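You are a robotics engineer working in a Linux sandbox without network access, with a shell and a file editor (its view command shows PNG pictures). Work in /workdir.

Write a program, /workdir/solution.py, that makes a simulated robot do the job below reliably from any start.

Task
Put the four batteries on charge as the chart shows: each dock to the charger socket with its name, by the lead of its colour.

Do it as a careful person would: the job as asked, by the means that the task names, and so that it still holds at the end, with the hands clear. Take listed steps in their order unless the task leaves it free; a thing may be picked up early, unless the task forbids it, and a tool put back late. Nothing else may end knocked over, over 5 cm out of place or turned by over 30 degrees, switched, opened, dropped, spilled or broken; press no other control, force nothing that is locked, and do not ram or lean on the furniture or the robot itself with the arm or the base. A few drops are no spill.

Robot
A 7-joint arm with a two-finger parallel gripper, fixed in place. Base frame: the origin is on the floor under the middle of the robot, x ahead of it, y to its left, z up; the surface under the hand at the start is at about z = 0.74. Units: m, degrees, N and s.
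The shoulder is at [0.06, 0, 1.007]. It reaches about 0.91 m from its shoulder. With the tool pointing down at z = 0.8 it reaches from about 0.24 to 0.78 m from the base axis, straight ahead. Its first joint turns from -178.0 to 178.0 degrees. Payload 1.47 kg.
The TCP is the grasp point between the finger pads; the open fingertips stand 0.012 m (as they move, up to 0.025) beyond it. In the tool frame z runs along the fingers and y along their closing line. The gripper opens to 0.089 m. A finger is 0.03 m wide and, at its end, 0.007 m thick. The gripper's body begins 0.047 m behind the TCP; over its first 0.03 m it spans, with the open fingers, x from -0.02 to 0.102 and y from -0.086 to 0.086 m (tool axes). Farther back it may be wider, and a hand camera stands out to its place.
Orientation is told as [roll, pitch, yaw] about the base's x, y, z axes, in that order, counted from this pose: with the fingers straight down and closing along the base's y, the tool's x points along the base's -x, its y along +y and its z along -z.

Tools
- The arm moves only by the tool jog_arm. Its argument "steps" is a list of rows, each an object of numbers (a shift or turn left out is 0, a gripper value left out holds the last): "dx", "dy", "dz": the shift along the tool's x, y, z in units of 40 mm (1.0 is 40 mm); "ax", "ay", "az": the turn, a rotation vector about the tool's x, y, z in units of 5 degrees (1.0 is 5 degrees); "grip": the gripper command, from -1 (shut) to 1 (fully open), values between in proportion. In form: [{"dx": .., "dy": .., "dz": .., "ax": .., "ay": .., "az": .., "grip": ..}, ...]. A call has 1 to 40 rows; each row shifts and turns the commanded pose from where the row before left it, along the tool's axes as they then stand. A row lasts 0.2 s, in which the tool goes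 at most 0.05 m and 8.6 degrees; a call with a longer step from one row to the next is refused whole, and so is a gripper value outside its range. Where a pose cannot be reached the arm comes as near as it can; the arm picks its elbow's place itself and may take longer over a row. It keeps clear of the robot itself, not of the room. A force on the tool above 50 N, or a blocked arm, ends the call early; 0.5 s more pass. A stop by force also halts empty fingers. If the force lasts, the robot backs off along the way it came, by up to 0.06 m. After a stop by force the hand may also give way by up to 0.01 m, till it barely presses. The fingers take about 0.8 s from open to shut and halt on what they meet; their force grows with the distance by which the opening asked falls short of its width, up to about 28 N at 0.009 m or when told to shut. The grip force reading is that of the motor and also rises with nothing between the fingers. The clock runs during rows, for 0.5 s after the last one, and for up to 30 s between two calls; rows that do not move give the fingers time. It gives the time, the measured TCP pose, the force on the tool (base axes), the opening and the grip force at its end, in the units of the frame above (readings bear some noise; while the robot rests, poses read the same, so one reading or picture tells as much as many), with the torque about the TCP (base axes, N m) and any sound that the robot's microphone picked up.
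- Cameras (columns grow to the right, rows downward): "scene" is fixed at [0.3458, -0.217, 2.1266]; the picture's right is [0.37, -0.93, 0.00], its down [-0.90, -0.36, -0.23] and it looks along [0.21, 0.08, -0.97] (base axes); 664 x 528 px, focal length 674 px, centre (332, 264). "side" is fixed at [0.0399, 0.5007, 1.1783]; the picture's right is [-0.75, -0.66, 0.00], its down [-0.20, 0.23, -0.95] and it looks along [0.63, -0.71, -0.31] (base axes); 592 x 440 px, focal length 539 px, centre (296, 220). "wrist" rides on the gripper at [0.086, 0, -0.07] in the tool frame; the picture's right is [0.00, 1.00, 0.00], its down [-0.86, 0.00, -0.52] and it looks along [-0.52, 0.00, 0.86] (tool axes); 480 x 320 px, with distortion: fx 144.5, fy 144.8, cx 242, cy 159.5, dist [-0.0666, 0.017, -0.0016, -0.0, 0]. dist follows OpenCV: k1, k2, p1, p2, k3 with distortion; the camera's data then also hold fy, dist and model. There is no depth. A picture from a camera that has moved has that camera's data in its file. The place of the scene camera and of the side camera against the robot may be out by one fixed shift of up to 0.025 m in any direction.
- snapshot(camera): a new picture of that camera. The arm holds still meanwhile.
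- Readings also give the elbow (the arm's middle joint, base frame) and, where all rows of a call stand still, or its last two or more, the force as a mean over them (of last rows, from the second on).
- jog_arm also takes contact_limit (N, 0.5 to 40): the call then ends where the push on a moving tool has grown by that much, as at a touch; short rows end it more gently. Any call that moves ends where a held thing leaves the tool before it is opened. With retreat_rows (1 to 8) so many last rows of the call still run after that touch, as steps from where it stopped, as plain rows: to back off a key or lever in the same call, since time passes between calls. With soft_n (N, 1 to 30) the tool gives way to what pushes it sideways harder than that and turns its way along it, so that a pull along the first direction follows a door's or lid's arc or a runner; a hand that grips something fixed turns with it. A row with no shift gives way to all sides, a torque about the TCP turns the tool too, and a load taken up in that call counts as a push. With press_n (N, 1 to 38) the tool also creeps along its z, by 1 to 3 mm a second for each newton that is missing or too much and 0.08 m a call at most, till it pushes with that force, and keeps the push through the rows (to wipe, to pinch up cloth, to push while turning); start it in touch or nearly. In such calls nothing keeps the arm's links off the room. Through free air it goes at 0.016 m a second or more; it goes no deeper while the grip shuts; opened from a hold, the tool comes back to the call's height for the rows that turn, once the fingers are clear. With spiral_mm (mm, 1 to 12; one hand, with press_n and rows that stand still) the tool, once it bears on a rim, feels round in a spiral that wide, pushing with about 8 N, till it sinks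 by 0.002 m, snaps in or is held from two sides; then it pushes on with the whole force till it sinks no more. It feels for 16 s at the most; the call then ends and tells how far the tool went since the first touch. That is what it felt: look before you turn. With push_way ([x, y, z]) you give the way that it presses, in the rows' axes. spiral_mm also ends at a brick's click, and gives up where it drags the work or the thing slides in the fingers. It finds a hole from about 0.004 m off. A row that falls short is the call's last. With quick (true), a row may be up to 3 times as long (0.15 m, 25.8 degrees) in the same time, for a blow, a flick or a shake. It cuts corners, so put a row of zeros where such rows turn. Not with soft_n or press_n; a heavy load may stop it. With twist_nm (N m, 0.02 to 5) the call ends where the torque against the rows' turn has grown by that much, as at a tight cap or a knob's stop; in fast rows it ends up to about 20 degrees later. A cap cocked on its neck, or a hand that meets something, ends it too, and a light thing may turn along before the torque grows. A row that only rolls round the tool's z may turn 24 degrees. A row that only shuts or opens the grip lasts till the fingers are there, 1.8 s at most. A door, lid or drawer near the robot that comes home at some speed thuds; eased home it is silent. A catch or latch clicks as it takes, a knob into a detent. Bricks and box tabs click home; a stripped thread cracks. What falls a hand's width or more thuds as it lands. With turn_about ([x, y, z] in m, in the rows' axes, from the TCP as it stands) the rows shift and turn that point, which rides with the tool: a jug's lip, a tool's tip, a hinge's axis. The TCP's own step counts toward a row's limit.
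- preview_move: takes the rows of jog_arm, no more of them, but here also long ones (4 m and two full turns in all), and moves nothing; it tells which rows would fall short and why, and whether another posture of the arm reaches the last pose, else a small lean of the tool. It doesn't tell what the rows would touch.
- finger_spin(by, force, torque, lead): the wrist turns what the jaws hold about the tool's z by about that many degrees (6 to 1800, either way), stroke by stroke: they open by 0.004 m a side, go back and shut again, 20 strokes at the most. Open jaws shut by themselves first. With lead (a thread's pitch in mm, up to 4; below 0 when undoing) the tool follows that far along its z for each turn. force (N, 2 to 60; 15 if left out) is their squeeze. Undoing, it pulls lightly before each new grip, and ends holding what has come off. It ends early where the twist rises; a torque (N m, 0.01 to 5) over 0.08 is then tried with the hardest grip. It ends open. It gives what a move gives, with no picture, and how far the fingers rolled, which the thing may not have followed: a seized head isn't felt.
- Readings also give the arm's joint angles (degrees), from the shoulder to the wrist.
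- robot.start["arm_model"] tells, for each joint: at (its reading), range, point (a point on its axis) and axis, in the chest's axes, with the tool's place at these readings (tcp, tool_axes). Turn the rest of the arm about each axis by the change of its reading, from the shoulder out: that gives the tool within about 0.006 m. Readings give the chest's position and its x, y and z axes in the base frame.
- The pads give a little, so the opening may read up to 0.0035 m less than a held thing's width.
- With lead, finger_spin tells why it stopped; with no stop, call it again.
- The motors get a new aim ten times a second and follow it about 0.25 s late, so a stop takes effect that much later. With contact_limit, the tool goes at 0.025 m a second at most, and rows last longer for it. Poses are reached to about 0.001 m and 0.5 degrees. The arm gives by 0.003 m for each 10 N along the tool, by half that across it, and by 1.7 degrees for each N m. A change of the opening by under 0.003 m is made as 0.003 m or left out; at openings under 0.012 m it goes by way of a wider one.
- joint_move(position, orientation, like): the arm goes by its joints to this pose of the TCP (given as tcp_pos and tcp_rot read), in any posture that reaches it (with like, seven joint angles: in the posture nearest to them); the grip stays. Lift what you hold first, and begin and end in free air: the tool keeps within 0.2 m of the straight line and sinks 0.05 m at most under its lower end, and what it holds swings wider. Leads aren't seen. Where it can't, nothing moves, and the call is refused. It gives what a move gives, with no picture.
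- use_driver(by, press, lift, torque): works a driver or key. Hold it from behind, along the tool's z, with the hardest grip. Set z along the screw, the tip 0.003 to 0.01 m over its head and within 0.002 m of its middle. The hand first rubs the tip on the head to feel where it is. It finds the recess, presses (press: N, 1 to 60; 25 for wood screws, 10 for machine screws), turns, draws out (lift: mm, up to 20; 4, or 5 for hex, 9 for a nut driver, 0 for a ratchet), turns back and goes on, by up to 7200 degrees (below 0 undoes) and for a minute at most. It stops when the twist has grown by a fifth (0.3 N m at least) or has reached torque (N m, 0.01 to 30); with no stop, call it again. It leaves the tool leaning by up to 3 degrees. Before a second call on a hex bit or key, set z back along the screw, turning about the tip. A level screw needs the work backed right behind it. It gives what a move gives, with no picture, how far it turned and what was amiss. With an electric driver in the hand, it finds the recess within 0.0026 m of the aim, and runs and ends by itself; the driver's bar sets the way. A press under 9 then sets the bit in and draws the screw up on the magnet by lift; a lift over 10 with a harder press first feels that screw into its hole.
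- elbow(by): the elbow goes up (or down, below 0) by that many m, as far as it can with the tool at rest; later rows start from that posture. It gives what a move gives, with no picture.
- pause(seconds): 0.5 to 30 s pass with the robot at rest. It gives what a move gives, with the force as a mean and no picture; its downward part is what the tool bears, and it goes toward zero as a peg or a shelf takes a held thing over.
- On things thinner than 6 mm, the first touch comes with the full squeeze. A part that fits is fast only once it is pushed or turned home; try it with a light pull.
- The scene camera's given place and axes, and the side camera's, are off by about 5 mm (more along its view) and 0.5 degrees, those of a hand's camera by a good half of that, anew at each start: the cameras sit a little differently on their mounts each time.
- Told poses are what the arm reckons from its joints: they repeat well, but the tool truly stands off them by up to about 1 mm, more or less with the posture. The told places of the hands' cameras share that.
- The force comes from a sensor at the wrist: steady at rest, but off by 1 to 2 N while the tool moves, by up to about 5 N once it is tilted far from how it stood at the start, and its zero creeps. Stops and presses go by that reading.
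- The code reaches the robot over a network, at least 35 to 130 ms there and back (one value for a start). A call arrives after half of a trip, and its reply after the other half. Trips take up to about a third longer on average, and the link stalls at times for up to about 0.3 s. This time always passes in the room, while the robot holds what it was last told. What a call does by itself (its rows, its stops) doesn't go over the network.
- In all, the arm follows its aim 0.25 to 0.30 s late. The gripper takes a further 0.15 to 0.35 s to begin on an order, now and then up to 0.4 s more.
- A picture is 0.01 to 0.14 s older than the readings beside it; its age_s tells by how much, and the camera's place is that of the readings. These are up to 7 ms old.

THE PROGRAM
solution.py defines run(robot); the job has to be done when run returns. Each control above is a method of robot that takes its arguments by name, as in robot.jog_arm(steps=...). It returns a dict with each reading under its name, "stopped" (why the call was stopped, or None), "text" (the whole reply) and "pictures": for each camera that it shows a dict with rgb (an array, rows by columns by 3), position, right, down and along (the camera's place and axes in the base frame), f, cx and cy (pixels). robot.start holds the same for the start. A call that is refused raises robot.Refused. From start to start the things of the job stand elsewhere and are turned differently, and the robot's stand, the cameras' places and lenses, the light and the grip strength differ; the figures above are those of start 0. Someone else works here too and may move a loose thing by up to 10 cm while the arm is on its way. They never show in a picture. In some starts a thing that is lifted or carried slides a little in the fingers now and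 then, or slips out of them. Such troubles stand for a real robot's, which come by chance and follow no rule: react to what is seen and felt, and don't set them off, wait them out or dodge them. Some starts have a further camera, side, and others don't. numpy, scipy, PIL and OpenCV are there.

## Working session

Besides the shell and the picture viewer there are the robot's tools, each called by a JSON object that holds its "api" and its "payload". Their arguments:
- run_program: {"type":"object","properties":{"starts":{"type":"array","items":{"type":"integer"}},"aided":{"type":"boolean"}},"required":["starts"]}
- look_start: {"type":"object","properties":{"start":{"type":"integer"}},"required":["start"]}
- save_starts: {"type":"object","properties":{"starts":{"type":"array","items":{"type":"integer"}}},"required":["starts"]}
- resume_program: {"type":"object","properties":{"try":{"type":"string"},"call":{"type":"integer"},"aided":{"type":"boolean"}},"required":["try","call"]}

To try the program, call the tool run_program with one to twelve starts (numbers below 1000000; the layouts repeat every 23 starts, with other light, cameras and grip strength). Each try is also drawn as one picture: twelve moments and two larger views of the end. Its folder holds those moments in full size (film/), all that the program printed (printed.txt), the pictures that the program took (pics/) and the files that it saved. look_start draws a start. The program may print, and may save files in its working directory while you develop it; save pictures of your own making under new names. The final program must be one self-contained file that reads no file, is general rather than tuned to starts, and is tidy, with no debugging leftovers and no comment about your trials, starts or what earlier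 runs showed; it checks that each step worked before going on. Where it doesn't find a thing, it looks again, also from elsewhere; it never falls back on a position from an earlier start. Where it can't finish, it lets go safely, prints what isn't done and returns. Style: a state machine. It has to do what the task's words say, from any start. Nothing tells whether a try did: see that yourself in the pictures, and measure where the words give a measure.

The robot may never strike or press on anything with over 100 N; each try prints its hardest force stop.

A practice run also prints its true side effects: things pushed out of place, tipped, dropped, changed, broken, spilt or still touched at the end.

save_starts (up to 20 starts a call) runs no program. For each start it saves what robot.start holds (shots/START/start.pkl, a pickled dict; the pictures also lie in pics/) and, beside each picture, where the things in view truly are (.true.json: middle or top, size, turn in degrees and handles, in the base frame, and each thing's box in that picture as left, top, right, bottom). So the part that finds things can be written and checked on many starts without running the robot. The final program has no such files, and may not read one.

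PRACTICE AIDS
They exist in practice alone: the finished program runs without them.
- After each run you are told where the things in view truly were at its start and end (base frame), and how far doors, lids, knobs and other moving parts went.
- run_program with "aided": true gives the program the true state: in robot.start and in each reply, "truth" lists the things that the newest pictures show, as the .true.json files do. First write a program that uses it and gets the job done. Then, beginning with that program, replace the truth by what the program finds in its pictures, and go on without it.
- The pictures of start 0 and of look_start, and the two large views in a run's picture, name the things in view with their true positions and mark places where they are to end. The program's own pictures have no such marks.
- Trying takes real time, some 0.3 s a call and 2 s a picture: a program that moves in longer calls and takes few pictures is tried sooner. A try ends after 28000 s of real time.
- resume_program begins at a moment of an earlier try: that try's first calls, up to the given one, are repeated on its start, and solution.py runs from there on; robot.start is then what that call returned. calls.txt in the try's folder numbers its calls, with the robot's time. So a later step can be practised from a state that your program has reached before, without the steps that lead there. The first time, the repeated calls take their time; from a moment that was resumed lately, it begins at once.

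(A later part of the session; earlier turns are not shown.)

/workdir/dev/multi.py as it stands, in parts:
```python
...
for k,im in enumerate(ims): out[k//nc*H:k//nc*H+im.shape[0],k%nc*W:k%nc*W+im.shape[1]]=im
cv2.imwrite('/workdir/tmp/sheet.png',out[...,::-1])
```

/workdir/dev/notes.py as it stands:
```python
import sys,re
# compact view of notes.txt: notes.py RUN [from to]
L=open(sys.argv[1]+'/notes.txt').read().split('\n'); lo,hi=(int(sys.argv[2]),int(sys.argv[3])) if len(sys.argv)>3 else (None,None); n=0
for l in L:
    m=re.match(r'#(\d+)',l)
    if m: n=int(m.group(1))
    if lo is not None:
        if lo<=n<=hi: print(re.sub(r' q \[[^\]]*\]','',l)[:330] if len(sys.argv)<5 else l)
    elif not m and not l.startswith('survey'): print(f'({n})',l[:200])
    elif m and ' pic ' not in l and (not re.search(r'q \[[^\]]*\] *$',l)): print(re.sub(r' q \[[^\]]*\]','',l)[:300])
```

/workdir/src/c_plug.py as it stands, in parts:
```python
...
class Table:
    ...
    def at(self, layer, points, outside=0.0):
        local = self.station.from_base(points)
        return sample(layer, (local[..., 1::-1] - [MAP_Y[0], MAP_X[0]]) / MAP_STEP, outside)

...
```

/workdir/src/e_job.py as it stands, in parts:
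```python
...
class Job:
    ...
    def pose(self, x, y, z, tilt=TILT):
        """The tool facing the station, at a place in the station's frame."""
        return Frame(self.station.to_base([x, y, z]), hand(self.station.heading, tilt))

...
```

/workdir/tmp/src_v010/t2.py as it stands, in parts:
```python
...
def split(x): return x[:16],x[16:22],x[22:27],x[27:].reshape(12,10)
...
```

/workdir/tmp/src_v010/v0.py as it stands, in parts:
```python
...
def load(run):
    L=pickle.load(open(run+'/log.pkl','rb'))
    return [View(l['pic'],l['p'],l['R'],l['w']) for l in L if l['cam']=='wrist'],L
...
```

{"api": "run_program", "payload": {"starts": [9,2,12,17], "aided": true}}

```text
start 9: the program ran to its end; ended at 487 s after 293 calls; force stops 0; side effects: none; picture: runs/014_start9/film.png
truly, at the start (base frame, m): red lead middle [0.48, -0.061, 0.744]; red plug middle [0.574, -0.012, 0.746], turned -78.0 degrees; red plug middle [0.588, -0.065, 0.747], turned -78.0 degrees; blue lead middle [0.52, 0.254, 0.743]; blue plug middle [0.626, 0.236, 0.746], turned -116.0 degrees; blue plug middle [0.6, 0.182, 0.746], turned -116.0 degrees; yellow lead middle [0.469, -0.102, 0.744]; yellow plug middle [0.581, -0.146, 0.746], turned -120.0 degrees; yellow plug middle [0.504, -0.2, 0.746], turned -138.0 degrees; green lead middle [0.539, 0.025, 0.743]; green plug middle [0.635, 0.075, 0.746], turned -79.0 degrees; green plug middle [0.647, 0.016, 0.746], turned -79.0 degrees
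truly, at the end (base frame, m): red lead middle [0.607, 0.134, 0.759]; red plug middle [0.701, 0.227, 0.775], turned -89.0 degrees; red plug middle [0.701, 0.07, 0.776], turned -90.0 degrees; blue lead middle [0.604, 0.066, 0.757]; blue plug middle [0.7, 0.139, 0.775], turned -90.0 degrees; blue plug middle [0.701, -0.009, 0.775], turned -91.0 degrees; yellow lead middle [0.618, -0.012, 0.762]; yellow plug middle [0.701, 0.03, 0.775], turned -91.0 degrees; yellow plug middle [0.701, -0.119, 0.775], turned -91.0 degrees; green lead middle [0.605, -0.129, 0.757]; green plug middle [0.701, -0.05, 0.775], turned -90.0 degrees; green plug middle [0.701, -0.207, 0.775], turned -90.0 degrees; orange t-shirt middle [0.557, 0.374, 0.777], its own corners (two of the hem, then the upper outer ends) [[0.577, 0.319, 0.743], [0.54, 0.373, 0.741], [0.574, 0.467, 0.741], [0.607, 0.395, 0.741]], the middle of its top edge [0.574, 0.413, 0.793], 17% lying open
All four docks are connected.

start 2: the program ran to its end; ended at 821 s after 490 calls; force stops 0; side effects: none; picture: runs/014_start2/film.png
truly, at the start (base frame, m): red lead middle [0.5, -0.128, 0.743]; red plug middle [0.606, -0.115, 0.747], turned -102.0 degrees; red plug middle [0.597, -0.174, 0.746], turned -100.0 degrees; blue lead middle [0.532, 0.113, 0.743]; blue plug middle [0.639, 0.119, 0.746], turned -103.0 degrees; blue plug middle [0.625, 0.06, 0.746], turned -103.0 degrees; yellow lead middle [0.565, -0.28, 0.743]; yellow plug middle [0.673, -0.271, 0.746], turned -102.0 degrees; yellow plug middle [0.661, -0.33, 0.746], turned -102.0 degrees; green lead middle [0.569, -0.065, 0.744]; green plug middle [0.642, 0.016, 0.746], turned -58.0 degrees; green plug middle [0.671, -0.036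, 0.746], turned -57.0 degrees; orange t-shirt middle [0.557, 0.274, 0.777], its own corners (two of the hem, then the upper outer ends) [[0.577, 0.219, 0.743], [0.54, 0.273, 0.741], [0.574, 0.367, 0.741], [0.607, 0.295, 0.741]], the middle of its top edge [0.574, 0.313, 0.793], 17% lying open
truly, at the end (base frame, m): red lead middle [0.605, 0.049, 0.759]; red plug middle [0.701, 0.127, 0.775], turned -89.0 degrees; red plug middle [0.701, -0.03, 0.777], turned -91.0 degrees; blue lead middle [0.604, -0.036, 0.757]; blue plug middle [0.701, 0.039, 0.775], turned -90.0 degrees; blue plug middle [0.701, -0.11, 0.775], turned -90.0 degrees; yellow lead middle [0.604, -0.143, 0.757]; yellow plug middle [0.701, -0.07, 0.775], turned -89.0 degrees; yellow plug middle [0.701, -0.219, 0.775], turned -90.0 degrees; green lead middle [0.616, -0.195, 0.762]; green plug middle [0.701, -0.149, 0.776], turned -93.0 degrees; green plug middle [0.7, -0.306, 0.776], turned -93.0 degrees; orange t-shirt middle [0.557, 0.274, 0.777], its own corners (two of the hem, then the upper outer ends) [[0.577, 0.219, 0.743], [0.54, 0.273, 0.741], [0.574, 0.367, 0.741], [0.607, 0.295, 0.741]], the middle of its top edge [0.574, 0.313, 0.793], 17% lying open
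All four docks are connected.

start 12: the program ran to its end; ended at 839 s after 501 calls; force stops 0; side effects: none; picture: runs/014_start12/film.png
truly, at the start (base frame, m): red lead middle [0.543, -0.131, 0.743]; red plug middle [0.643, -0.089, 0.746], turned -83.0 degrees; red plug middle [0.65, -0.149, 0.746], turned -83.0 degrees; blue lead middle [0.487, 0.115, 0.743]; blue plug middle [0.595, 0.113, 0.746], turned -107.0 degrees; blue plug middle [0.577, 0.056, 0.747], turned -107.0 degrees; yellow lead middle [0.563, -0.321, 0.743]; yellow plug middle [0.669, -0.3, 0.746], turned -95.0 degrees; yellow plug middle [0.663, -0.359, 0.746], turned -95.0 degrees; green lead middle [0.57, 0.032, 0.743]; green plug middle [0.657, 0.098, 0.746], turned -100.0 degrees; green plug middle [0.646, 0.039, 0.746], turned -100.0 degrees; orange t-shirt middle [0.557, 0.274, 0.777], its own corners (two of the hem, then the upper outer ends) [[0.577, 0.219, 0.743], [0.54, 0.273, 0.741], [0.574, 0.367, 0.741], [0.607, 0.295, 0.741]], the middle of its top edge [0.574, 0.313, 0.793], 17% lying open
truly, at the end (base frame, m): red lead middle [0.605, 0.048, 0.759]; red plug middle [0.701, 0.127, 0.775], turned -89.0 degrees; red plug middle [0.701, -0.03, 0.776], turned -90.0 degrees; blue lead middle [0.604, -0.035, 0.758]; blue plug middle [0.701, 0.039, 0.775], turned -90.0 degrees; blue plug middle [0.701, -0.109, 0.775], turned -91.0 degrees; yellow lead middle [0.604, -0.149, 0.757]; yellow plug middle [0.701, -0.07, 0.775], turned -89.0 degrees; yellow plug middle [0.701, -0.219, 0.775], turned -90.0 degrees; green lead middle [0.572, -0.353, 0.77]; green plug middle [0.702, -0.307, 0.776], turned -91.0 degrees; green plug middle [0.512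, -0.305, 0.748], turned 5.0 degrees; orange t-shirt middle [0.557, 0.274, 0.777], its own corners (two of the hem, then the upper outer ends) [[0.577, 0.219, 0.743], [0.54, 0.273, 0.741], [0.574, 0.367, 0.741], [0.607, 0.295, 0.741]], the middle of its top edge [0.574, 0.313, 0.793], 17% lying open
Not done: these leads are not connected: green.

start 17: the program ran to its end; ended at 968 s after 560 calls; force stops 0; side effects: none; picture: runs/014_start17/film.png
truly, at the start (base frame, m): red lead middle [0.522, -0.216, 0.743]; red plug middle [0.604, -0.146, 0.746], turned -67.0 degrees; red plug middle [0.628, -0.202, 0.747], turned -67.0 degrees; blue lead middle [0.562, 0.154, 0.743]; blue plug middle [0.667, 0.133, 0.746], turned -118.0 degrees; blue plug middle [0.64, 0.08, 0.746], turned -118.0 degrees; yellow lead middle [0.549, -0.238, 0.744]; yellow plug middle [0.663, -0.251, 0.746], turned -109.0 degrees; yellow plug middle [0.626, -0.306, 0.746], turned -111.0 degrees; green lead middle [0.481, -0.01, 0.743]; green plug middle [0.586, -0.031, 0.746], turned -117.0 degrees; green plug middle [0.559, -0.084, 0.746], turned -117.0 degrees; orange t-shirt middle [0.557, 0.274, 0.777], its own corners (two of the hem, then the upper outer ends) [[0.577, 0.219, 0.743], [0.54, 0.273, 0.741], [0.574, 0.367, 0.741], [0.607, 0.295, 0.741]], the middle of its top edge [0.574, 0.313, 0.793], 17% lying open
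truly, at the end (base frame, m): red lead middle [0.606, 0.047, 0.759]; red plug middle [0.701, 0.127, 0.776], turned -89.0 degrees; red plug middle [0.701, -0.03, 0.776], turned -90.0 degrees; blue lead middle [0.605, -0.036, 0.756]; blue plug middle [0.701, 0.038, 0.776], turned -87.0 degrees; blue plug middle [0.701, -0.109, 0.775], turned -92.0 degrees; yellow lead middle [0.565, -0.073, 0.751]; yellow plug middle [0.603, -0.112, 0.749], turned 175.0 degrees; yellow plug middle [0.604, -0.2, 0.748], turned -135.0 degrees; green lead middle [0.605, -0.226, 0.756]; green plug middle [0.701, -0.15, 0.775], turned -90.0 degrees; green plug middle [0.701, -0.307, 0.775], turned -90.0 degrees; orange t-shirt middle [0.557, 0.274, 0.777], its own corners (two of the hem, then the upper outer ends) [[0.577, 0.219, 0.743], [0.54, 0.273, 0.741], [0.574, 0.367, 0.741], [0.607, 0.295, 0.741]], the middle of its top edge [0.574, 0.313, 0.793], 17% lying open
Not done: these leads are not connected: yellow.
```

```bash
cd /workdir && python3 dev/notes.py runs/014_start12 | cut -c1-170 | grep -v "^(.*) held 0.00[012]\|^(.*) carried True\|^(.*) gap .* -\?0.00[01]\|^(.*) taken True\|heard: a snap\|snap" | head -120
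```

```text
(15) station [0.7157 -0.08918 0.7383] -0.09799 {red:[0.217 0.06] blue:[0.129 -0.02] yellow:[-0.129 0.02] green:[-0.217 -0.06]}
(20) stage red for yellow True
(20) drag red [-0.228 -0.02214 0.0277] 26.29 7.581 to [-0.365 -0.12 0.0297] 50.42
(35) approach yellow 0.02 [-0.04616 -0.2114] winding -3.845 1.058 None
(35) tow True
(35) drag yellow [-0.114 -0.2058 0.0277] 2.057 1.024 to [-0.17 -0.16 0.0297] -21.29
(50) approach yellow 0.02 [-0.1021 -0.1848] winding -19.02 1.071 [8.671 0.028]
(67) push yellow 0.02 home -0.9:-0 1.0:1 2.4:3 3.1:5 4.0:6 5.2:9 5.7:12 7.2:14 8.9:14 [-14 0.3 5.5]
(80) approach yellow -0.129 [-0.09575 -0.2095] winding -67.26 1.073 [0 0.028]
(85) held 2.949e-17 0.0132
(99) push yellow -0.129 home -0.3:-0 1.0:2 1.7:4 2.5:6 3.8:8 4.3:11 5.2:16 5.7:18 6.0:20 8.4:22 10.1:20 [-20.2 2.8 5.7]
(111) approach green -0.217 [-0.05824 0.1863] winding -9.852 1.073 [0 0.028]
#114 move t190 [0.6447 0.099 0.7687] [0.1 20.3 169.9] F [-0.7 1 0.8] w 0.0267 0 stopped in row 1: the force on the tool changed by as much as was asked; the commanded pos
(129) push green -0.217 home -1.0:1 1.3:0 2.5:3 3.3:4 4.2:5 5.1:9 5.9:12 7.0:14 8.8:16 10.7:16 [-15.5 4 5.8]
(142) approach green -0.06 [-0.1182 -0.01809] winding 99.94 1.08 [73.63 0.019]
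(142) tow True
(142) drag green [-0.1178 -0.0743 0.0277] 57.84 0.2536 to [-0.17 -0.2 0.0297] 36.93
(157) approach green -0.06 [-0.1523 -0.1612] winding 72.1 1.041 None
(157) tow True
(157) drag green [-0.1636 -0.211 0.03073] 102 0.03282 to [-0.2249 -0.1959 0.03273] 38.49
(172) approach green -0.06 [-0.1889 -0.1618] winding 79.49 0.9963 None
(172) tow True
(172) drag green [-0.1963 -0.2077 0.03073] 109.4 1.776 to [-0.1128 -0.1741 0.03273] 115
(187) approach green -0.06 [-0.1269 -0.133] winding 79.69 1.078 None
(187) tow True
(187) drag green [-0.1341 -0.1905 0.0277] 79.59 0 to [-0.185 -0.2 0.0297] 37.22
(202) approach green -0.06 [-0.1453 -0.1633] winding 73.14 1.046 None
(202) tow True
(202) drag green [-0.1564 -0.2133 0.03073] 85.04 0 to [-0.2091 -0.1972 0.03273] 25.4
(217) approach blue -0.02 [-0.1406 0.141] winding -18.41 1.076 [0 0.028]
#223 move t403 [0.5927 -0.0024 0.8264] [0.1 19.9 179.5] F [-1 0.5 0] w 0 22.4 stopped in row 6: the held thing left the tool; the commanded pose is now the measured one
(223) carried False None 0
(223) put down blue
(232) approach blue -0.02 [-0.1039 0.09233] winding -6.222 1.06 [6.069 0.028]
(248) push blue -0.02 home -1.3:0 0.6:2 1.6:3 3.0:5 4.3:8 4.9:9 6.7:10 8.5:10 [-10.2 0.2 1.3]
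(261) approach blue 0.129 [-0.1124 0.189] winding 65.56 1.052 [0 0.028]
(277) push blue 0.129 home -0.8:-0 0.4:1 1.1:3 2.7:4 4.0:7 5.1:9 6.1:10 8.4:10 [-10 -0.5 1.6]
(289) approach red 0.217 [-0.2411 -0.02788] winding 31.6 0.9855 [0 0.028]
(307) push red 0.217 home -0.8:0 0.2:3 1.2:5 1.4:10 2.6:10 3.3:14 3.8:17 4.7:22 7.3:19 8.9:20 [-19.9 -1.4 6.7]
(320) approach red 0.06 [-0.1819 -0.01826] winding -90.17 0.9993 [0 0.028]
(344) push red 0.06 stuck -1.5:0 -0.0:1 1.5:4 2.3:4 2.8:8 3.4:11 4.2:16 4.7:19 5.4:22 5.6:28 5.7:30 6.9:32 8.2:32 11.7:29 12.0:33 13.3:34 [-34.3 0.3 9.2]
(348) put down red
(357) approach red 0.06 [-0.08559 0.06957] winding -21.17 1.078 [6.359 0.028]
(372) push red 0.06 rim -0.5:0 0.1:-0 1.7:3 2.2:9 2.3:13 2.3:16 2.4:21 [-21.1 0.8 8.4]
(383) push red 0.06 home -1.3:-1 0.3:-0 0.4:4 2.1:5 3.6:5 4.6:7 5.0:10 6.1:12 9.9:10 [-10.2 -0.7 0.6]
(395) approach green -0.06 [-0.1848 -0.1556] winding 81.35 1.008 None
(395) tow True
(395) drag green [-0.1892 -0.203 0.0277] 99.25 0 to [-0.245 -0.2 0.0297] 39.38
(410) approach green -0.06 [-0.1994 -0.1832] winding 84.14 1.064 None
(410) tow True
(410) drag green [-0.2051 -0.2292 0.03073] 90.04 0.1796 to [-0.1943 -0.1032 0.03273] -29.96
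(425) approach green -0.06 [-0.1215 -0.1527] winding 13.64 1.083 [12.89 0.028]
(429) held None 0.0175
(438) approach green -0.06 [-0.1218 -0.152] winding 13.51 1.084 [18.49 0.028]
(442) held None 0.0175
(451) approach green -0.06 [-0.1217 -0.152] winding 13.33 1.083 [24.67 0.028]
(451) tow True
(451) drag green [-0.1683 -0.1636 0.0277] 19.23 0.5766 to [-0.185 -0.2 0.0297] 49.96
(466) approach green -0.06 [-0.15 -0.1666] winding 47.37 1.088 None
(466) tow True
(466) drag green [-0.1868 -0.2046 0.0277] 53.27 2.747 to [-0.23 -0.2 0.0297] 22.83
(481) approach green -0.06 [-0.2024 -0.2162] winding 95.42 0.9931 None
(481) tow False
(487) approach green -0.06 [-0.2021 -0.2159] winding 95.39 0.9895 None
(487) tow False
(493) approach green -0.06 [-0.2026 -0.2157] winding 95.19 0.992 None
(493) tow False
(500) inspect {0.217:0.001 0.129:0.001 0.06:-2.949e-17 -0.02:0.0006 0.02:0.001 -0.129:-2.949e-17 -0.217:-0.0004}
(501) 
```

View /workdir/runs/014_start12/film.png

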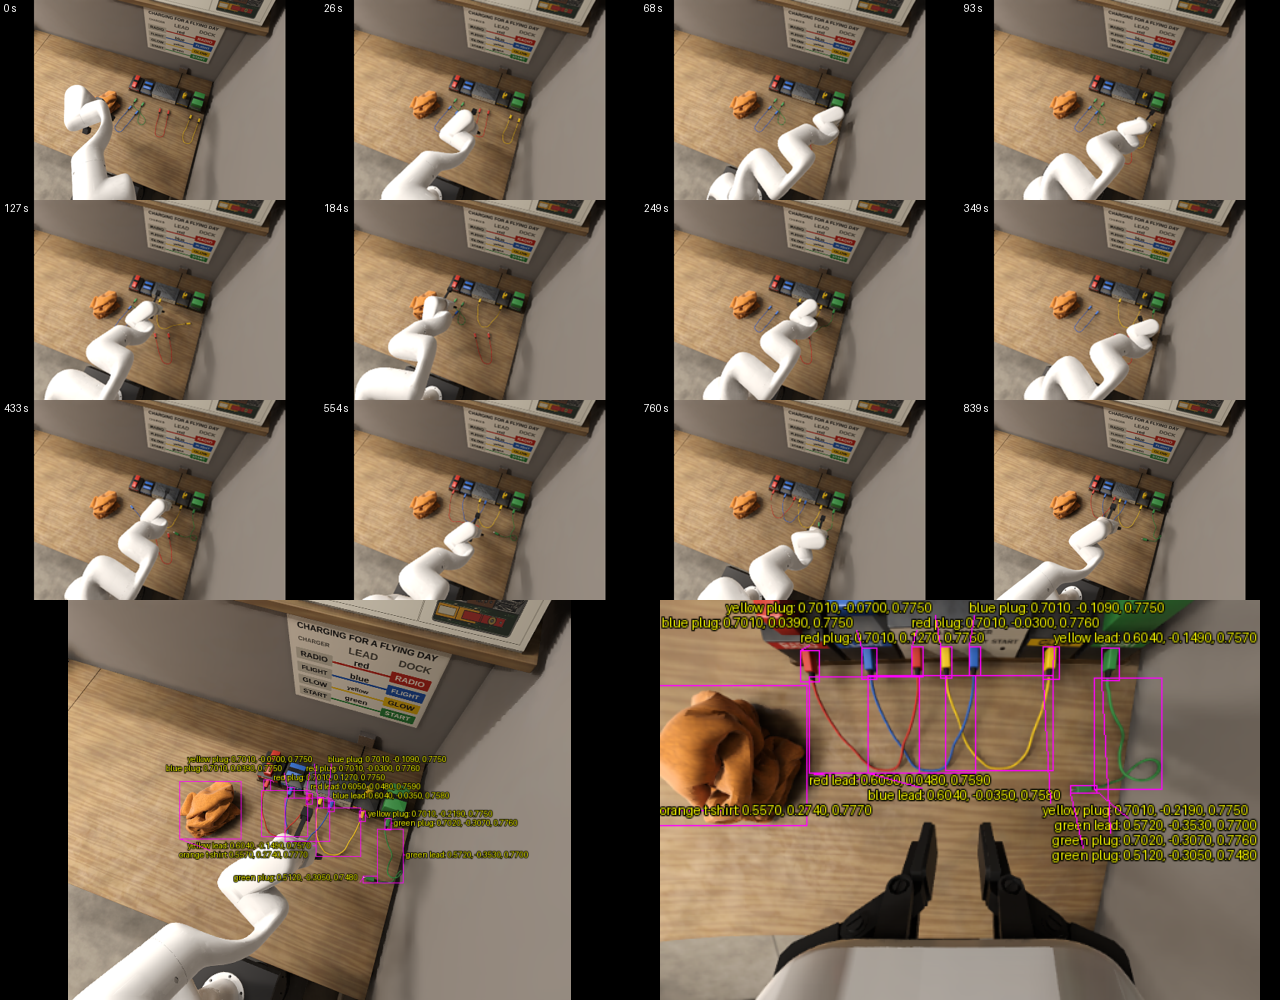

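```bash
cd /workdir && cat > dev/brief.sh <<'E'
#!/bin/bash
python3 /workdir/dev/notes.py $1 | grep -v "^(.*) held 0.00[0123]\|^(.*) held .*e-17\|^(.*) carried True [0-9]\|^(.*) gap .* -\?0.00[01]\|^(.*) gap .*e-17\|^(.*) taken True\|snap\|tow True" | sed -E 's/([0-9]\.[0-9]{3})[0-9]+/\1/g; s/the commanded pose.*//; s/stopped in row//' | cut -c1-${2:-190}
E
chmod +x dev/brief.sh; dev/brief.sh runs/014_start17; echo; dev/brief.sh runs/014_start2 | grep -v "push.*home"
```

```text
(15) station [0.716 -0.088 0.740] 0.090 {red:[0.217 0.06] blue:[0.129 -0.02] yellow:[-0.129 0.02] green:[-0.217 -0.06]}
(20) stage green for blue True
(20) drag green [-0.295 0.086 0.025] -64.98 0.790 to [-0.365 0.14 0.027] -72.46
(36) approach blue -0.02 [-0.075 0.169] winding -27.93 1.076 [0 0.028]
(53) push blue -0.02 home -1.1:0 0.6:2 1.8:4 2.6:4 3.6:8 4.5:10 5.1:14 6.9:15 8.5:15 [-15.1 0.5 3.7]
(65) approach blue 0.129 [-0.052 0.192] winding 50.16 1.061 [0 0.028]
(74) put down blue
(83) approach blue 0.129 [-0.081 0.133] winding 43.6 1.064 [0 0.028]
(101) push blue 0.129 home -1.0:-0 0.8:1 1.4:4 2.4:7 3.3:8 4.1:12 4.9:16 5.7:20 7.5:19 9.2:19 [-19.1 -1.1 7.2]
(113) approach red 0.217 [-0.111 -0.057] winding 24.69 1.061 [0 0.028]
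(127) push red 0.217 rim -1.5:-0 -0.1:3 0.3:4 0.9:8 1.0:12 1.1:17 [-16.8 -1 5.1]
(141) push red 0.217 home -2.5:0 -0.5:1 -0.4:3 0.2:5 1.2:8 2.9:8 3.6:11 4.0:14 5.0:19 5.5:22 5.5:25 9.3:23 [-22.7 -1.6 4.8]
(154) approach red 0.06 [-0.070 -0.081] winding -61.76 1.048 [127 0.028]
(154) drag red [-0.137 0.053 0.025] -67.67 1.454 to [-0.125 0.2 0.027] -86.99
(170) approach red 0.06 [-0.107 0.053] winding -68.43 1.075 [154 0.019]
(170) drag red [-0.158 0.169 0.025] -68.34 3.122 to [-0.14 0.2 0.027] -80.75
#173 move t308 [0.557 0.081 0.766] [0 -0.1 111.8] F [0 0.4 0.3] w 0.021 0.1  1: the force on the tool changed by as much as was asked; 
(193) approach red 0.06 [-0.107 0.076] winding -68.94 1.071 [114.8 0.019]
(193) tow False
#196 move t352 [0.603 0.001 0.772] [-0.1 20 111.1] F [-0.7 -0.5 1.3] w 0.019 0.5  1: the force on the tool changed by as much as was asked; 
(198) held 0.004 0.013
(207) push red 0.06 rim -0.8:3 -0.5:3 0.5:6 0.8:10 2.1:12 2.6:16 [-15.8 0.9 5.4]
(213) push red 0.06 rim -1.9:3 -1.8:8 -1.7:13 -1.7:17 [-17.2 0.5 5.3]
(219) push red 0.06 rim -1.5:2 -1.4:6 -1.3:13 -1.3:16 [-16 0 5.9]
(237) push red 0.06 stuck -1.8:2 -1.8:6 -0.4:7 0.0:12 1.9:11 2.7:14 3.2:19 3.7:21 4.2:25 4.2:29 5.0:32 6.5:33 9.7:28 10.6:33 11.6:33 13.9:33 [-32.9 -2 8.1]
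(241) put down red
(250) approach red 0.06 [-0.093 0.042] winding -42 1.085 [0.407 0.028]
(267) push red 0.06 home -1.6:1 0.4:1 1.4:4 1.8:8 1.9:13 2.0:17 5.1:15 5.4:19 9.0:16 [-15.6 -0.1 5.2]
(279) approach yellow -0.129 [-0.141 -0.014] winding -67.94 1.074 [176.6 0.019]
(279) drag yellow [-0.164 0.044 0.025] -67.85 1.477 to [-0.23 -0.04 0.027] 26.59
#282 move t482 [0.551 -0.043 0.766] [0 0.2 111.8] F [0.4 -0.2 0.4] w 0.021 0.4  1: the force on the tool changed by as much as was asked; 
#284 move t486 [0.541 -0.057 0.783] [-0.6 0.2 129.1] F [2.2 1.4 -0.2] w 0.003 27.9  5: the force on the tool changed by as much as was asked; 
(294) approach yellow -0.129 [-0.140 -0.021] winding -55.35 1.08 [129 0.019]
(294) drag yellow [-0.174 0.036 0.025] -67.26 26.93 to [-0.245 -0.04 0.027] 12.2
#299 move t511 [0.540 -0.054 0.783] [-0.3 0.3 119.1] F [2.6 1.7 0.2] w 0.003 28.1  3: the force on the tool changed by as much as was asked; 
(309) approach yellow -0.129 [-0.144 -0.024] winding -61 1.08 [149.3 0.019]
(309) drag yellow [-0.172 0.031 0.025] -60.91 17.23 to [-0.245 -0.04 0.027] 22.16
#312 move t534 [0.544 -0.057 0.766] [0 0 119.1] F [0 0.4 0.4] w 0.021 0  1: the force on the tool changed by as much as was asked; 
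#314 move t538 [0.541 -0.059 0.782] [-0.3 -0.1 125.4] F [2.9 1.7 -0.3] w 0.003 28.4  3: the force on the tool changed by as much as was asked; 
(324) approach yellow -0.129 [-0.142 -0.023] winding -58.75 1.077 [146.4 0.019]
(324) drag yellow [-0.174 0.036 0.025] -64.66 19.38 to [-0.245 -0.04 0.027] 16.62
#329 move t564 [0.540 -0.054 0.783] [-0.3 -0.1 121.8] F [2.8 2.3 -0.2] w 0.003 28.2  3: the force on the tool changed by as much as was asked; 
(339) approach yellow -0.129 [-0.143 -0.024] winding -60.18 1.08 [161 0.019]
(339) drag yellow [-0.173 0.036 0.025] -66.09 5.807 to [-0.245 -0.04 0.027] 15.57
#344 move t590 [0.540 -0.055 0.783] [-0.4 -0.2 120.6] F [2.5 1.8 0] w 0.003 27.4  3: the force on the tool changed by as much as was asked; 
(352) stage yellow for green True
(352) drag yellow [-0.201 0.138 0.025] 61.93 8.481 to [-0.38 0.16 0.027] 101.2
#355 move t611 [0.514 0.049 0.769] [-0.1 0.4 -118.2] F [0.2 0.2 1.5] w 0.021 0.5  1: the force on the tool changed by as much as was asked; 
(355) taken False 0.021
(362) stage yellow for green True
(362) drag yellow [-0.200 0.139 0.025] 59.44 10.36 to [-0.38 0.16 0.027] 98.95
#365 move t630 [0.515 0.050 0.77] [-0.1 0.1 -120.8] F [-0.6 0.3 1.6] w 0.021 0  1: the force on the tool changed by as much as was asked; 
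(365) taken False 0.021
(372) stage yellow for green True
(372) drag yellow [-0.185 0.152 0.025] 27.14 4.911 to [-0.38 0.16 0.027] 74.69
#375 move t648 [0.531 0.064 0.772] [0.3 0.4 -152.8] F [-0.3 0.6 1.5] w 0.021 0  1: the force on the tool changed by as much as was asked; 
(375) taken False 0.021
(384) approach green -0.217 [-0.245 0.031] winding -37.99 0.986 [0 0.028]
(401) push green -0.217 home -1.3:-0 0.4:3 1.6:4 2.4:6 2.8:9 3.7:11 4.5:16 6.1:16 8.1:16 [-16.4 2.7 5.2]
(414) approach green -0.06 [-0.184 -0.019] winding 73.11 1.008 [0.135 0.028]
(423) put down green
(433) approach green -0.06 [-0.078 -0.079] winding 20.05 1.062 [2.143 0.028]
#436 move t759 [0.625 -0.171 0.769] [0 20.3 -159.8] F [-0.1 0.1 0.7] w 0.026 0  1: the force on the tool changed by as much as was asked; 
(451) push green -0.06 home -1.3:-0 0.8:1 1.6:3 2.4:5 3.0:9 3.2:12 4.7:14 5.1:18 5.7:22 9.3:19 [-19.1 1.8 6.5]
(464) approach yellow -0.129 [-0.146 -0.026] winding -70.22 1.066 [143.6 0.019]
(464) drag yellow [-0.169 0.037 0.025] -70.13 2.845 to [-0.245 -0.02 0.027] 5.22
#469 move t808 [0.540 -0.055 0.785] [-0.8 0.3 119.6] F [1.9 1.4 0] w 0.003 28.3  4: the force on the tool changed by as much as was asked; 
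(480) approach yellow -0.129 [-0.145 -0.026] winding -61.73 1.079 [159.9 0.019]
(480) drag yellow [-0.174 0.034 0.025] -67.64 19.02 to [-0.26 -0.02 0.027] 4.465
#485 move t834 [0.539 -0.055 0.784] [-0.6 0.4 117.6] F [2.5 1 0.1] w 0.003 27.8  3: the force on the tool changed by as much as was asked; 
(496) approach yellow -0.129 [-0.147 -0.028] winding -65.35 1.083 [160.7 0.019]
(496) drag yellow [-0.174 0.033 0.025] -65.26 11.76 to [-0.26 -0.02 0.027] 7.121
#501 move t861 [0.539 -0.056 0.784] [-0.7 0.4 119.2] F [1.6 1.4 -0.1] w 0.003 27.7  3: the force on the tool changed by as much as was asked; 
(512) approach yellow -0.129 [-0.145 -0.027] winding -60.09 1.078 [154.7 0.019]
(512) drag yellow [-0.174 0.033 0.025] -66 17.6 to [-0.26 -0.02 0.027] 5.421
#517 move t890 [0.539 -0.055 0.783] [-0.2 0 120] F [2.6 1.5 0.2] w 0.003 27.6  3: the force on the tool changed by as much as was asked; 
(527) approach yellow -0.129 [-0.145 -0.026] winding -61.54 1.078 [150.8 0.019]
#530 move t913 [0.563 -0.103 0.776] [0.3 19.9 118.7] F [-0.6 -0.4 0] w 0.018 0  1: the force on the tool changed by as much as was asked; 
(530) held None 0.018
(540) approach yellow -0.129 [-0.146 -0.026] winding -66.63 1.069 [89.56 0.019]
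#549 move t952 [0.623 -0.239 0.772] [-0.3 20 179.9] F [-0.2 0.3 0.9] w 0.012 28.2  2: the force on the tool changed by as much as was asked; 
(549) put down yellow
(559) inspect {0.217:0.000 0.129:0.000 0.06:0.000 -0.02:0.001 -0.06:0.001 -0.217:0.001}
(560) 

(14) station [0.715 -0.089 0.739] -0.019 {red:[0.217 0.06] blue:[0.129 -0.02] yellow:[-0.129 0.02] green:[-0.217 -0.06]}
(19) stage red for yellow True
(19) drag red [-0.259 -0.003 0.026] 6.408 0.833 to [-0.365 -0.16 0.028] 54.18
(34) approach yellow 0.02 [-0.042 -0.181] winding -10.43 1.042 None
(34) drag yellow [-0.105 -0.169 0.029] -4.453 0.015 to [-0.146 -0.159 0.031] -5.849
(49) approach yellow 0.02 [-0.078 -0.166] winding -6.701 1.033 [60.03 0.028]
(49) drag yellow [-0.136 -0.159 0.026] 5.279 2.465 to [-0.17 -0.16 0.028] 8.344
(64) approach yellow 0.02 [-0.106 -0.148] winding 16.84 1.026 [12.38 0.028]
(95) approach yellow -0.129 [-0.068 -0.2] winding -57.28 1.071 [0 0.028]
(124) approach blue -0.02 [-0.090 0.149] winding -12.76 1.071 [0 0.028]
(152) approach blue 0.129 [-0.074 0.192] winding 55.93 1.053 [0 0.028]
(180) approach green -0.217 [-0.167 -0.002] winding 39.54 1.064 [2.484 0.025]
(210) approach green -0.06 [-0.177 0.009] winding 89.71 1.024 [12.86 0.022]
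(219) put down green
(228) approach green -0.06 [-0.071 -0.064] winding 14.7 1.065 [30.66 0.028]
(257) approach red 0.217 [-0.144 -0.197] winding -70.93 1.06 [82.59 0.019]
(257) drag red [-0.166 -0.143 0.026] -70.95 18.19 to [-0.26 -0.16 0.028] -8.698
#262 move t417 [0.544 -0.232 0.783] [-0.1 -0.1 115.7] F [2 0.6 0] w 0.005 28.4  3: the force on the tool changed by as much as was asked; 
(272) approach red 0.217 [-0.144 -0.194] winding -70.96 1.06 [80.45 0.019]
(272) drag red [-0.165 -0.141 0.026] -64.98 13 to [-0.26 -0.16 0.028] -0.905
#277 move t447 [0.542 -0.229 0.783] [-0.3 0.4 123.1] F [2.3 1 0.1] w 0.005 28  4: the force on the tool changed by as much as was asked; 
(287) approach red 0.217 [-0.139 -0.187] winding -65.18 1.061 [85.73 0.019]
(287) drag red [-0.165 -0.135 0.026] -59.2 13.11 to [-0.26 -0.16 0.028] 3.48
#292 move t476 [0.542 -0.226 0.784] [-0.2 0 128] F [2.6 1 0.2] w 0.006 27.6  3: the force on the tool changed by as much as was asked; 
(302) approach red 0.217 [-0.138 -0.185] winding -63.8 1.066 [91.37 0.028]
(302) drag red [-0.165 -0.134 0.026] -57.82 15.5 to [-0.26 -0.16 0.028] 5.069
#307 move t506 [0.543 -0.225 0.783] [0 0.3 129.5] F [2.1 0.9 0.3] w 0.006 27.5  3: the force on the tool changed by as much as was asked; 
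(317) approach red 0.217 [-0.137 -0.183] winding -62.47 1.067 [87.47 0.019]
(317) drag red [-0.165 -0.132 0.026] -56.49 15.87 to [-0.26 -0.16 0.028] 6.343
#322 move t534 [0.543 -0.223 0.783] [-0.2 0.4 131] F [2.1 1 -0.1] w 0.006 27.8  3: the force on the tool changed by as much as was asked; 
(332) approach red 0.217 [-0.137 -0.183] winding -63 1.069 [88.62 0.019]
(332) drag red [-0.164 -0.132 0.026] -57.02 14.92 to [-0.245 -0.16 0.028] 4.251
#337 move t564 [0.543 -0.224 0.785] [-0.7 0.2 132.2] F [2.2 0.7 0.1] w 0.006 28.3  4: the force on the tool changed by as much as was asked; 
(347) approach red 0.217 [-0.136 -0.181] winding -60.44 1.07 [96.91 0.025]
(347) drag red [-0.165 -0.131 0.026] -54.46 17.82 to [-0.245 -0.16 0.028] 6.322
#352 move t593 [0.543 -0.223 0.783] [-0.3 0.2 132.9] F [2.2 0.6 0.2] w 0.005 28.7  3: the force on the tool changed by as much as was asked; 
(362) approach red 0.217 [-0.137 -0.182] winding -61.5 1.068 [96.65 0.025]
(367) held 0.004 0.013
#368 move t627 [0.604 -0.096 0.825] [0.2 20.6 -180] F [2.2 -4.4 -0.5] w 0.013 28.1  13: the force on the tool changed by as much as was asked; 
(369) carried False 0.003 0.013
#370 move t629 [0.608 -0.092 0.825] [0.6 20.5 179.8] F [2.2 -4.7 -0.9] w 0.013 27.1  2: the force on the tool changed by as much as was asked; 
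#371 move t632 [0.609 -0.093 0.778] [0.8 21 179.7] F [1.5 -2.5 0.9] w 0.013 28.4  2: the force on the tool changed by as much as was asked; 
(371) put down red
(380) approach red 0.217 [-0.102 -0.010] winding 23.43 1.099 [257.8 0.019]
(380) drag red [-0.195 -0.038 0.026] 5.406 0 to [-0.38 -1.133e-16 0.028] -18.57
#385 move t652 [0.496 -0.123 0.782] [0 0.4 -178.2] F [0 -0.2 0.1] w 0.003 27.8  3: the force on the tool changed by as much as was asked; 
(395) approach red 0.217 [-0.119 -0.042] winding -7.847 0.975 [202.9 0.019]
(395) drag red [-0.191 -0.034 0.026] -1.867 0 to [-0.335 -1.074e-16 0.028] -8.01
(411) approach red 0.217 [-0.261 -0.007] winding -6.396 1.022 [6.85 0.028]
(441) approach red 0.06 [-0.209 -0.004] winding -100 0.980 [0 0.028]
(450) put down red
(459) approach red 0.06 [-0.076 0.068] winding -17.06 1.084 [19.88 0.028]
(466) carried True -0.000 0.013
(489) inspect {0.217:0.000 0.129:0.000 0.06:0.000 -0.02:0.000 0.02:0.000 -0.06:0.001 -0.129:0.000 -0.217:0.001}
(490) 
```

View /workdir/runs/014_start17/film.png

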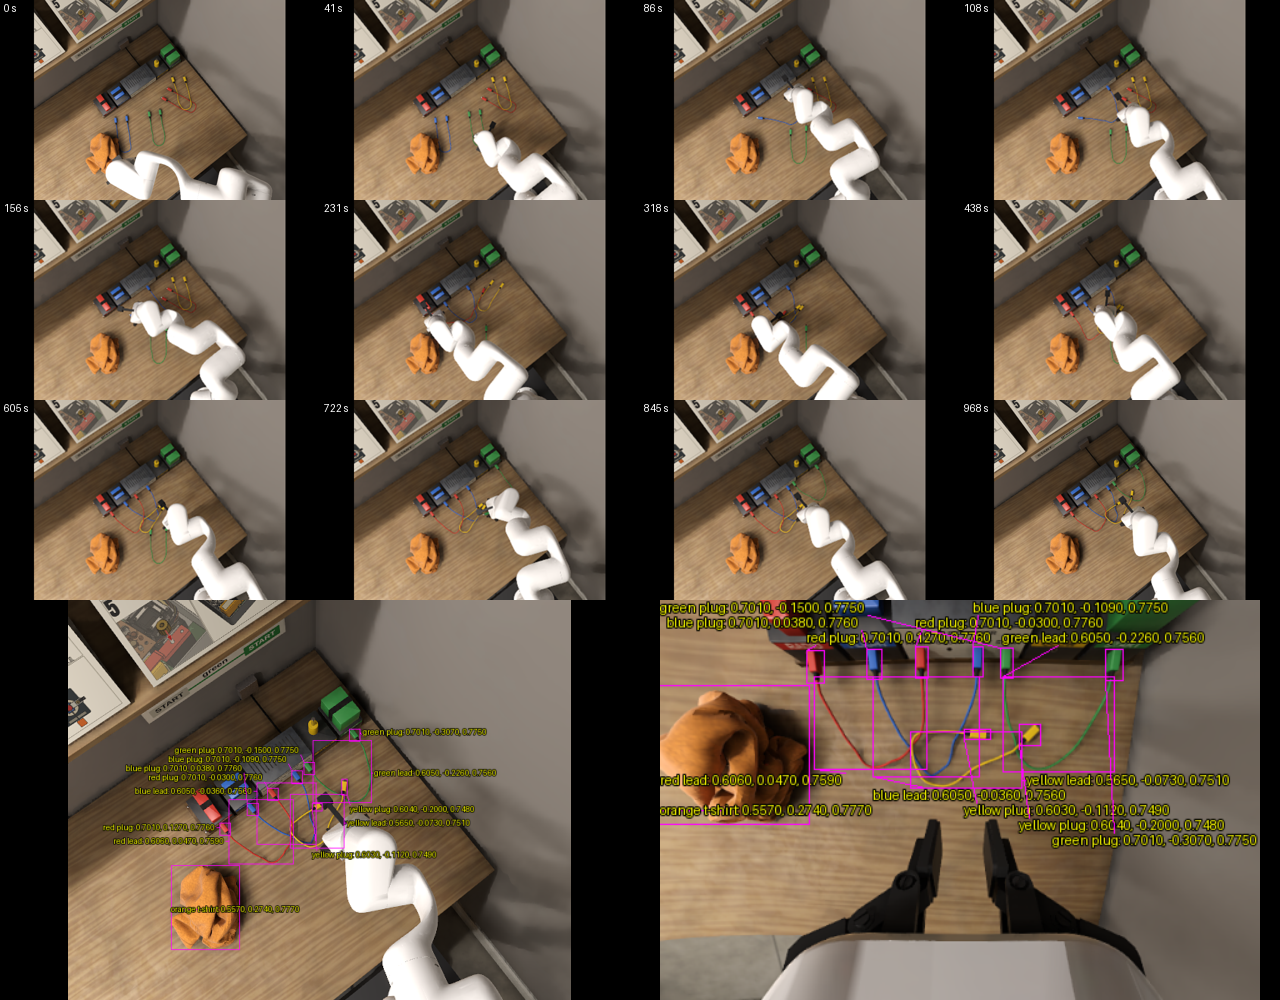

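```bash
cd /workdir && cat > dev/at.py <<'E'
# at.py RUN:call,... scale ncols [crop]: the picture taken at or before each call
import pickle,sys,cv2,numpy as np
ims=[]; sc=float(sys.argv[2]); nc=int(sys.argv[3]); crop=[int(v) for v in sys.argv[4].split(',')] if len(sys.argv)>4 else [0,0,480,250]
for part in sys.argv[1].split('+'):
    run,calls=part.split(':'); L=pickle.load(open(f'/workdir/runs/{run}/log.pkl','rb'))
    for c in calls.split(','):
        i=max(i for i,l in enumerate(L) if l['n']<=int(c))
        im=cv2.resize(L[i]['pic']['rgb'][crop[1]:crop[3],crop[0]:crop[2]],None,fx=sc,fy=sc,interpolation=cv2.INTER_CUBIC)
        cv2.putText(im,f"{run[9:]}: {L[i]['tag']} ({i})",(5,im.shape[0]-8),0,0.55,(255,255,255),2); ims.append(im)
H,W=ims[0].shape[:2]; out=np.zeros((H*((len(ims)+nc-1)//nc),W*nc,3),np.uint8)
for k,im in enumerate(ims): out[k//nc*H:k//nc*H+H,k%nc*W:k%nc*W+W]=im
cv2.imwrite('/workdir/tmp/sheet.png',out[...,::-1])
E
python3 dev/at.py 014_start17:111,113,152,193,279,464+014_start2:178,255,257,362,380,395 1.5 3 60,0,420,230
```

```text
(no output)
```

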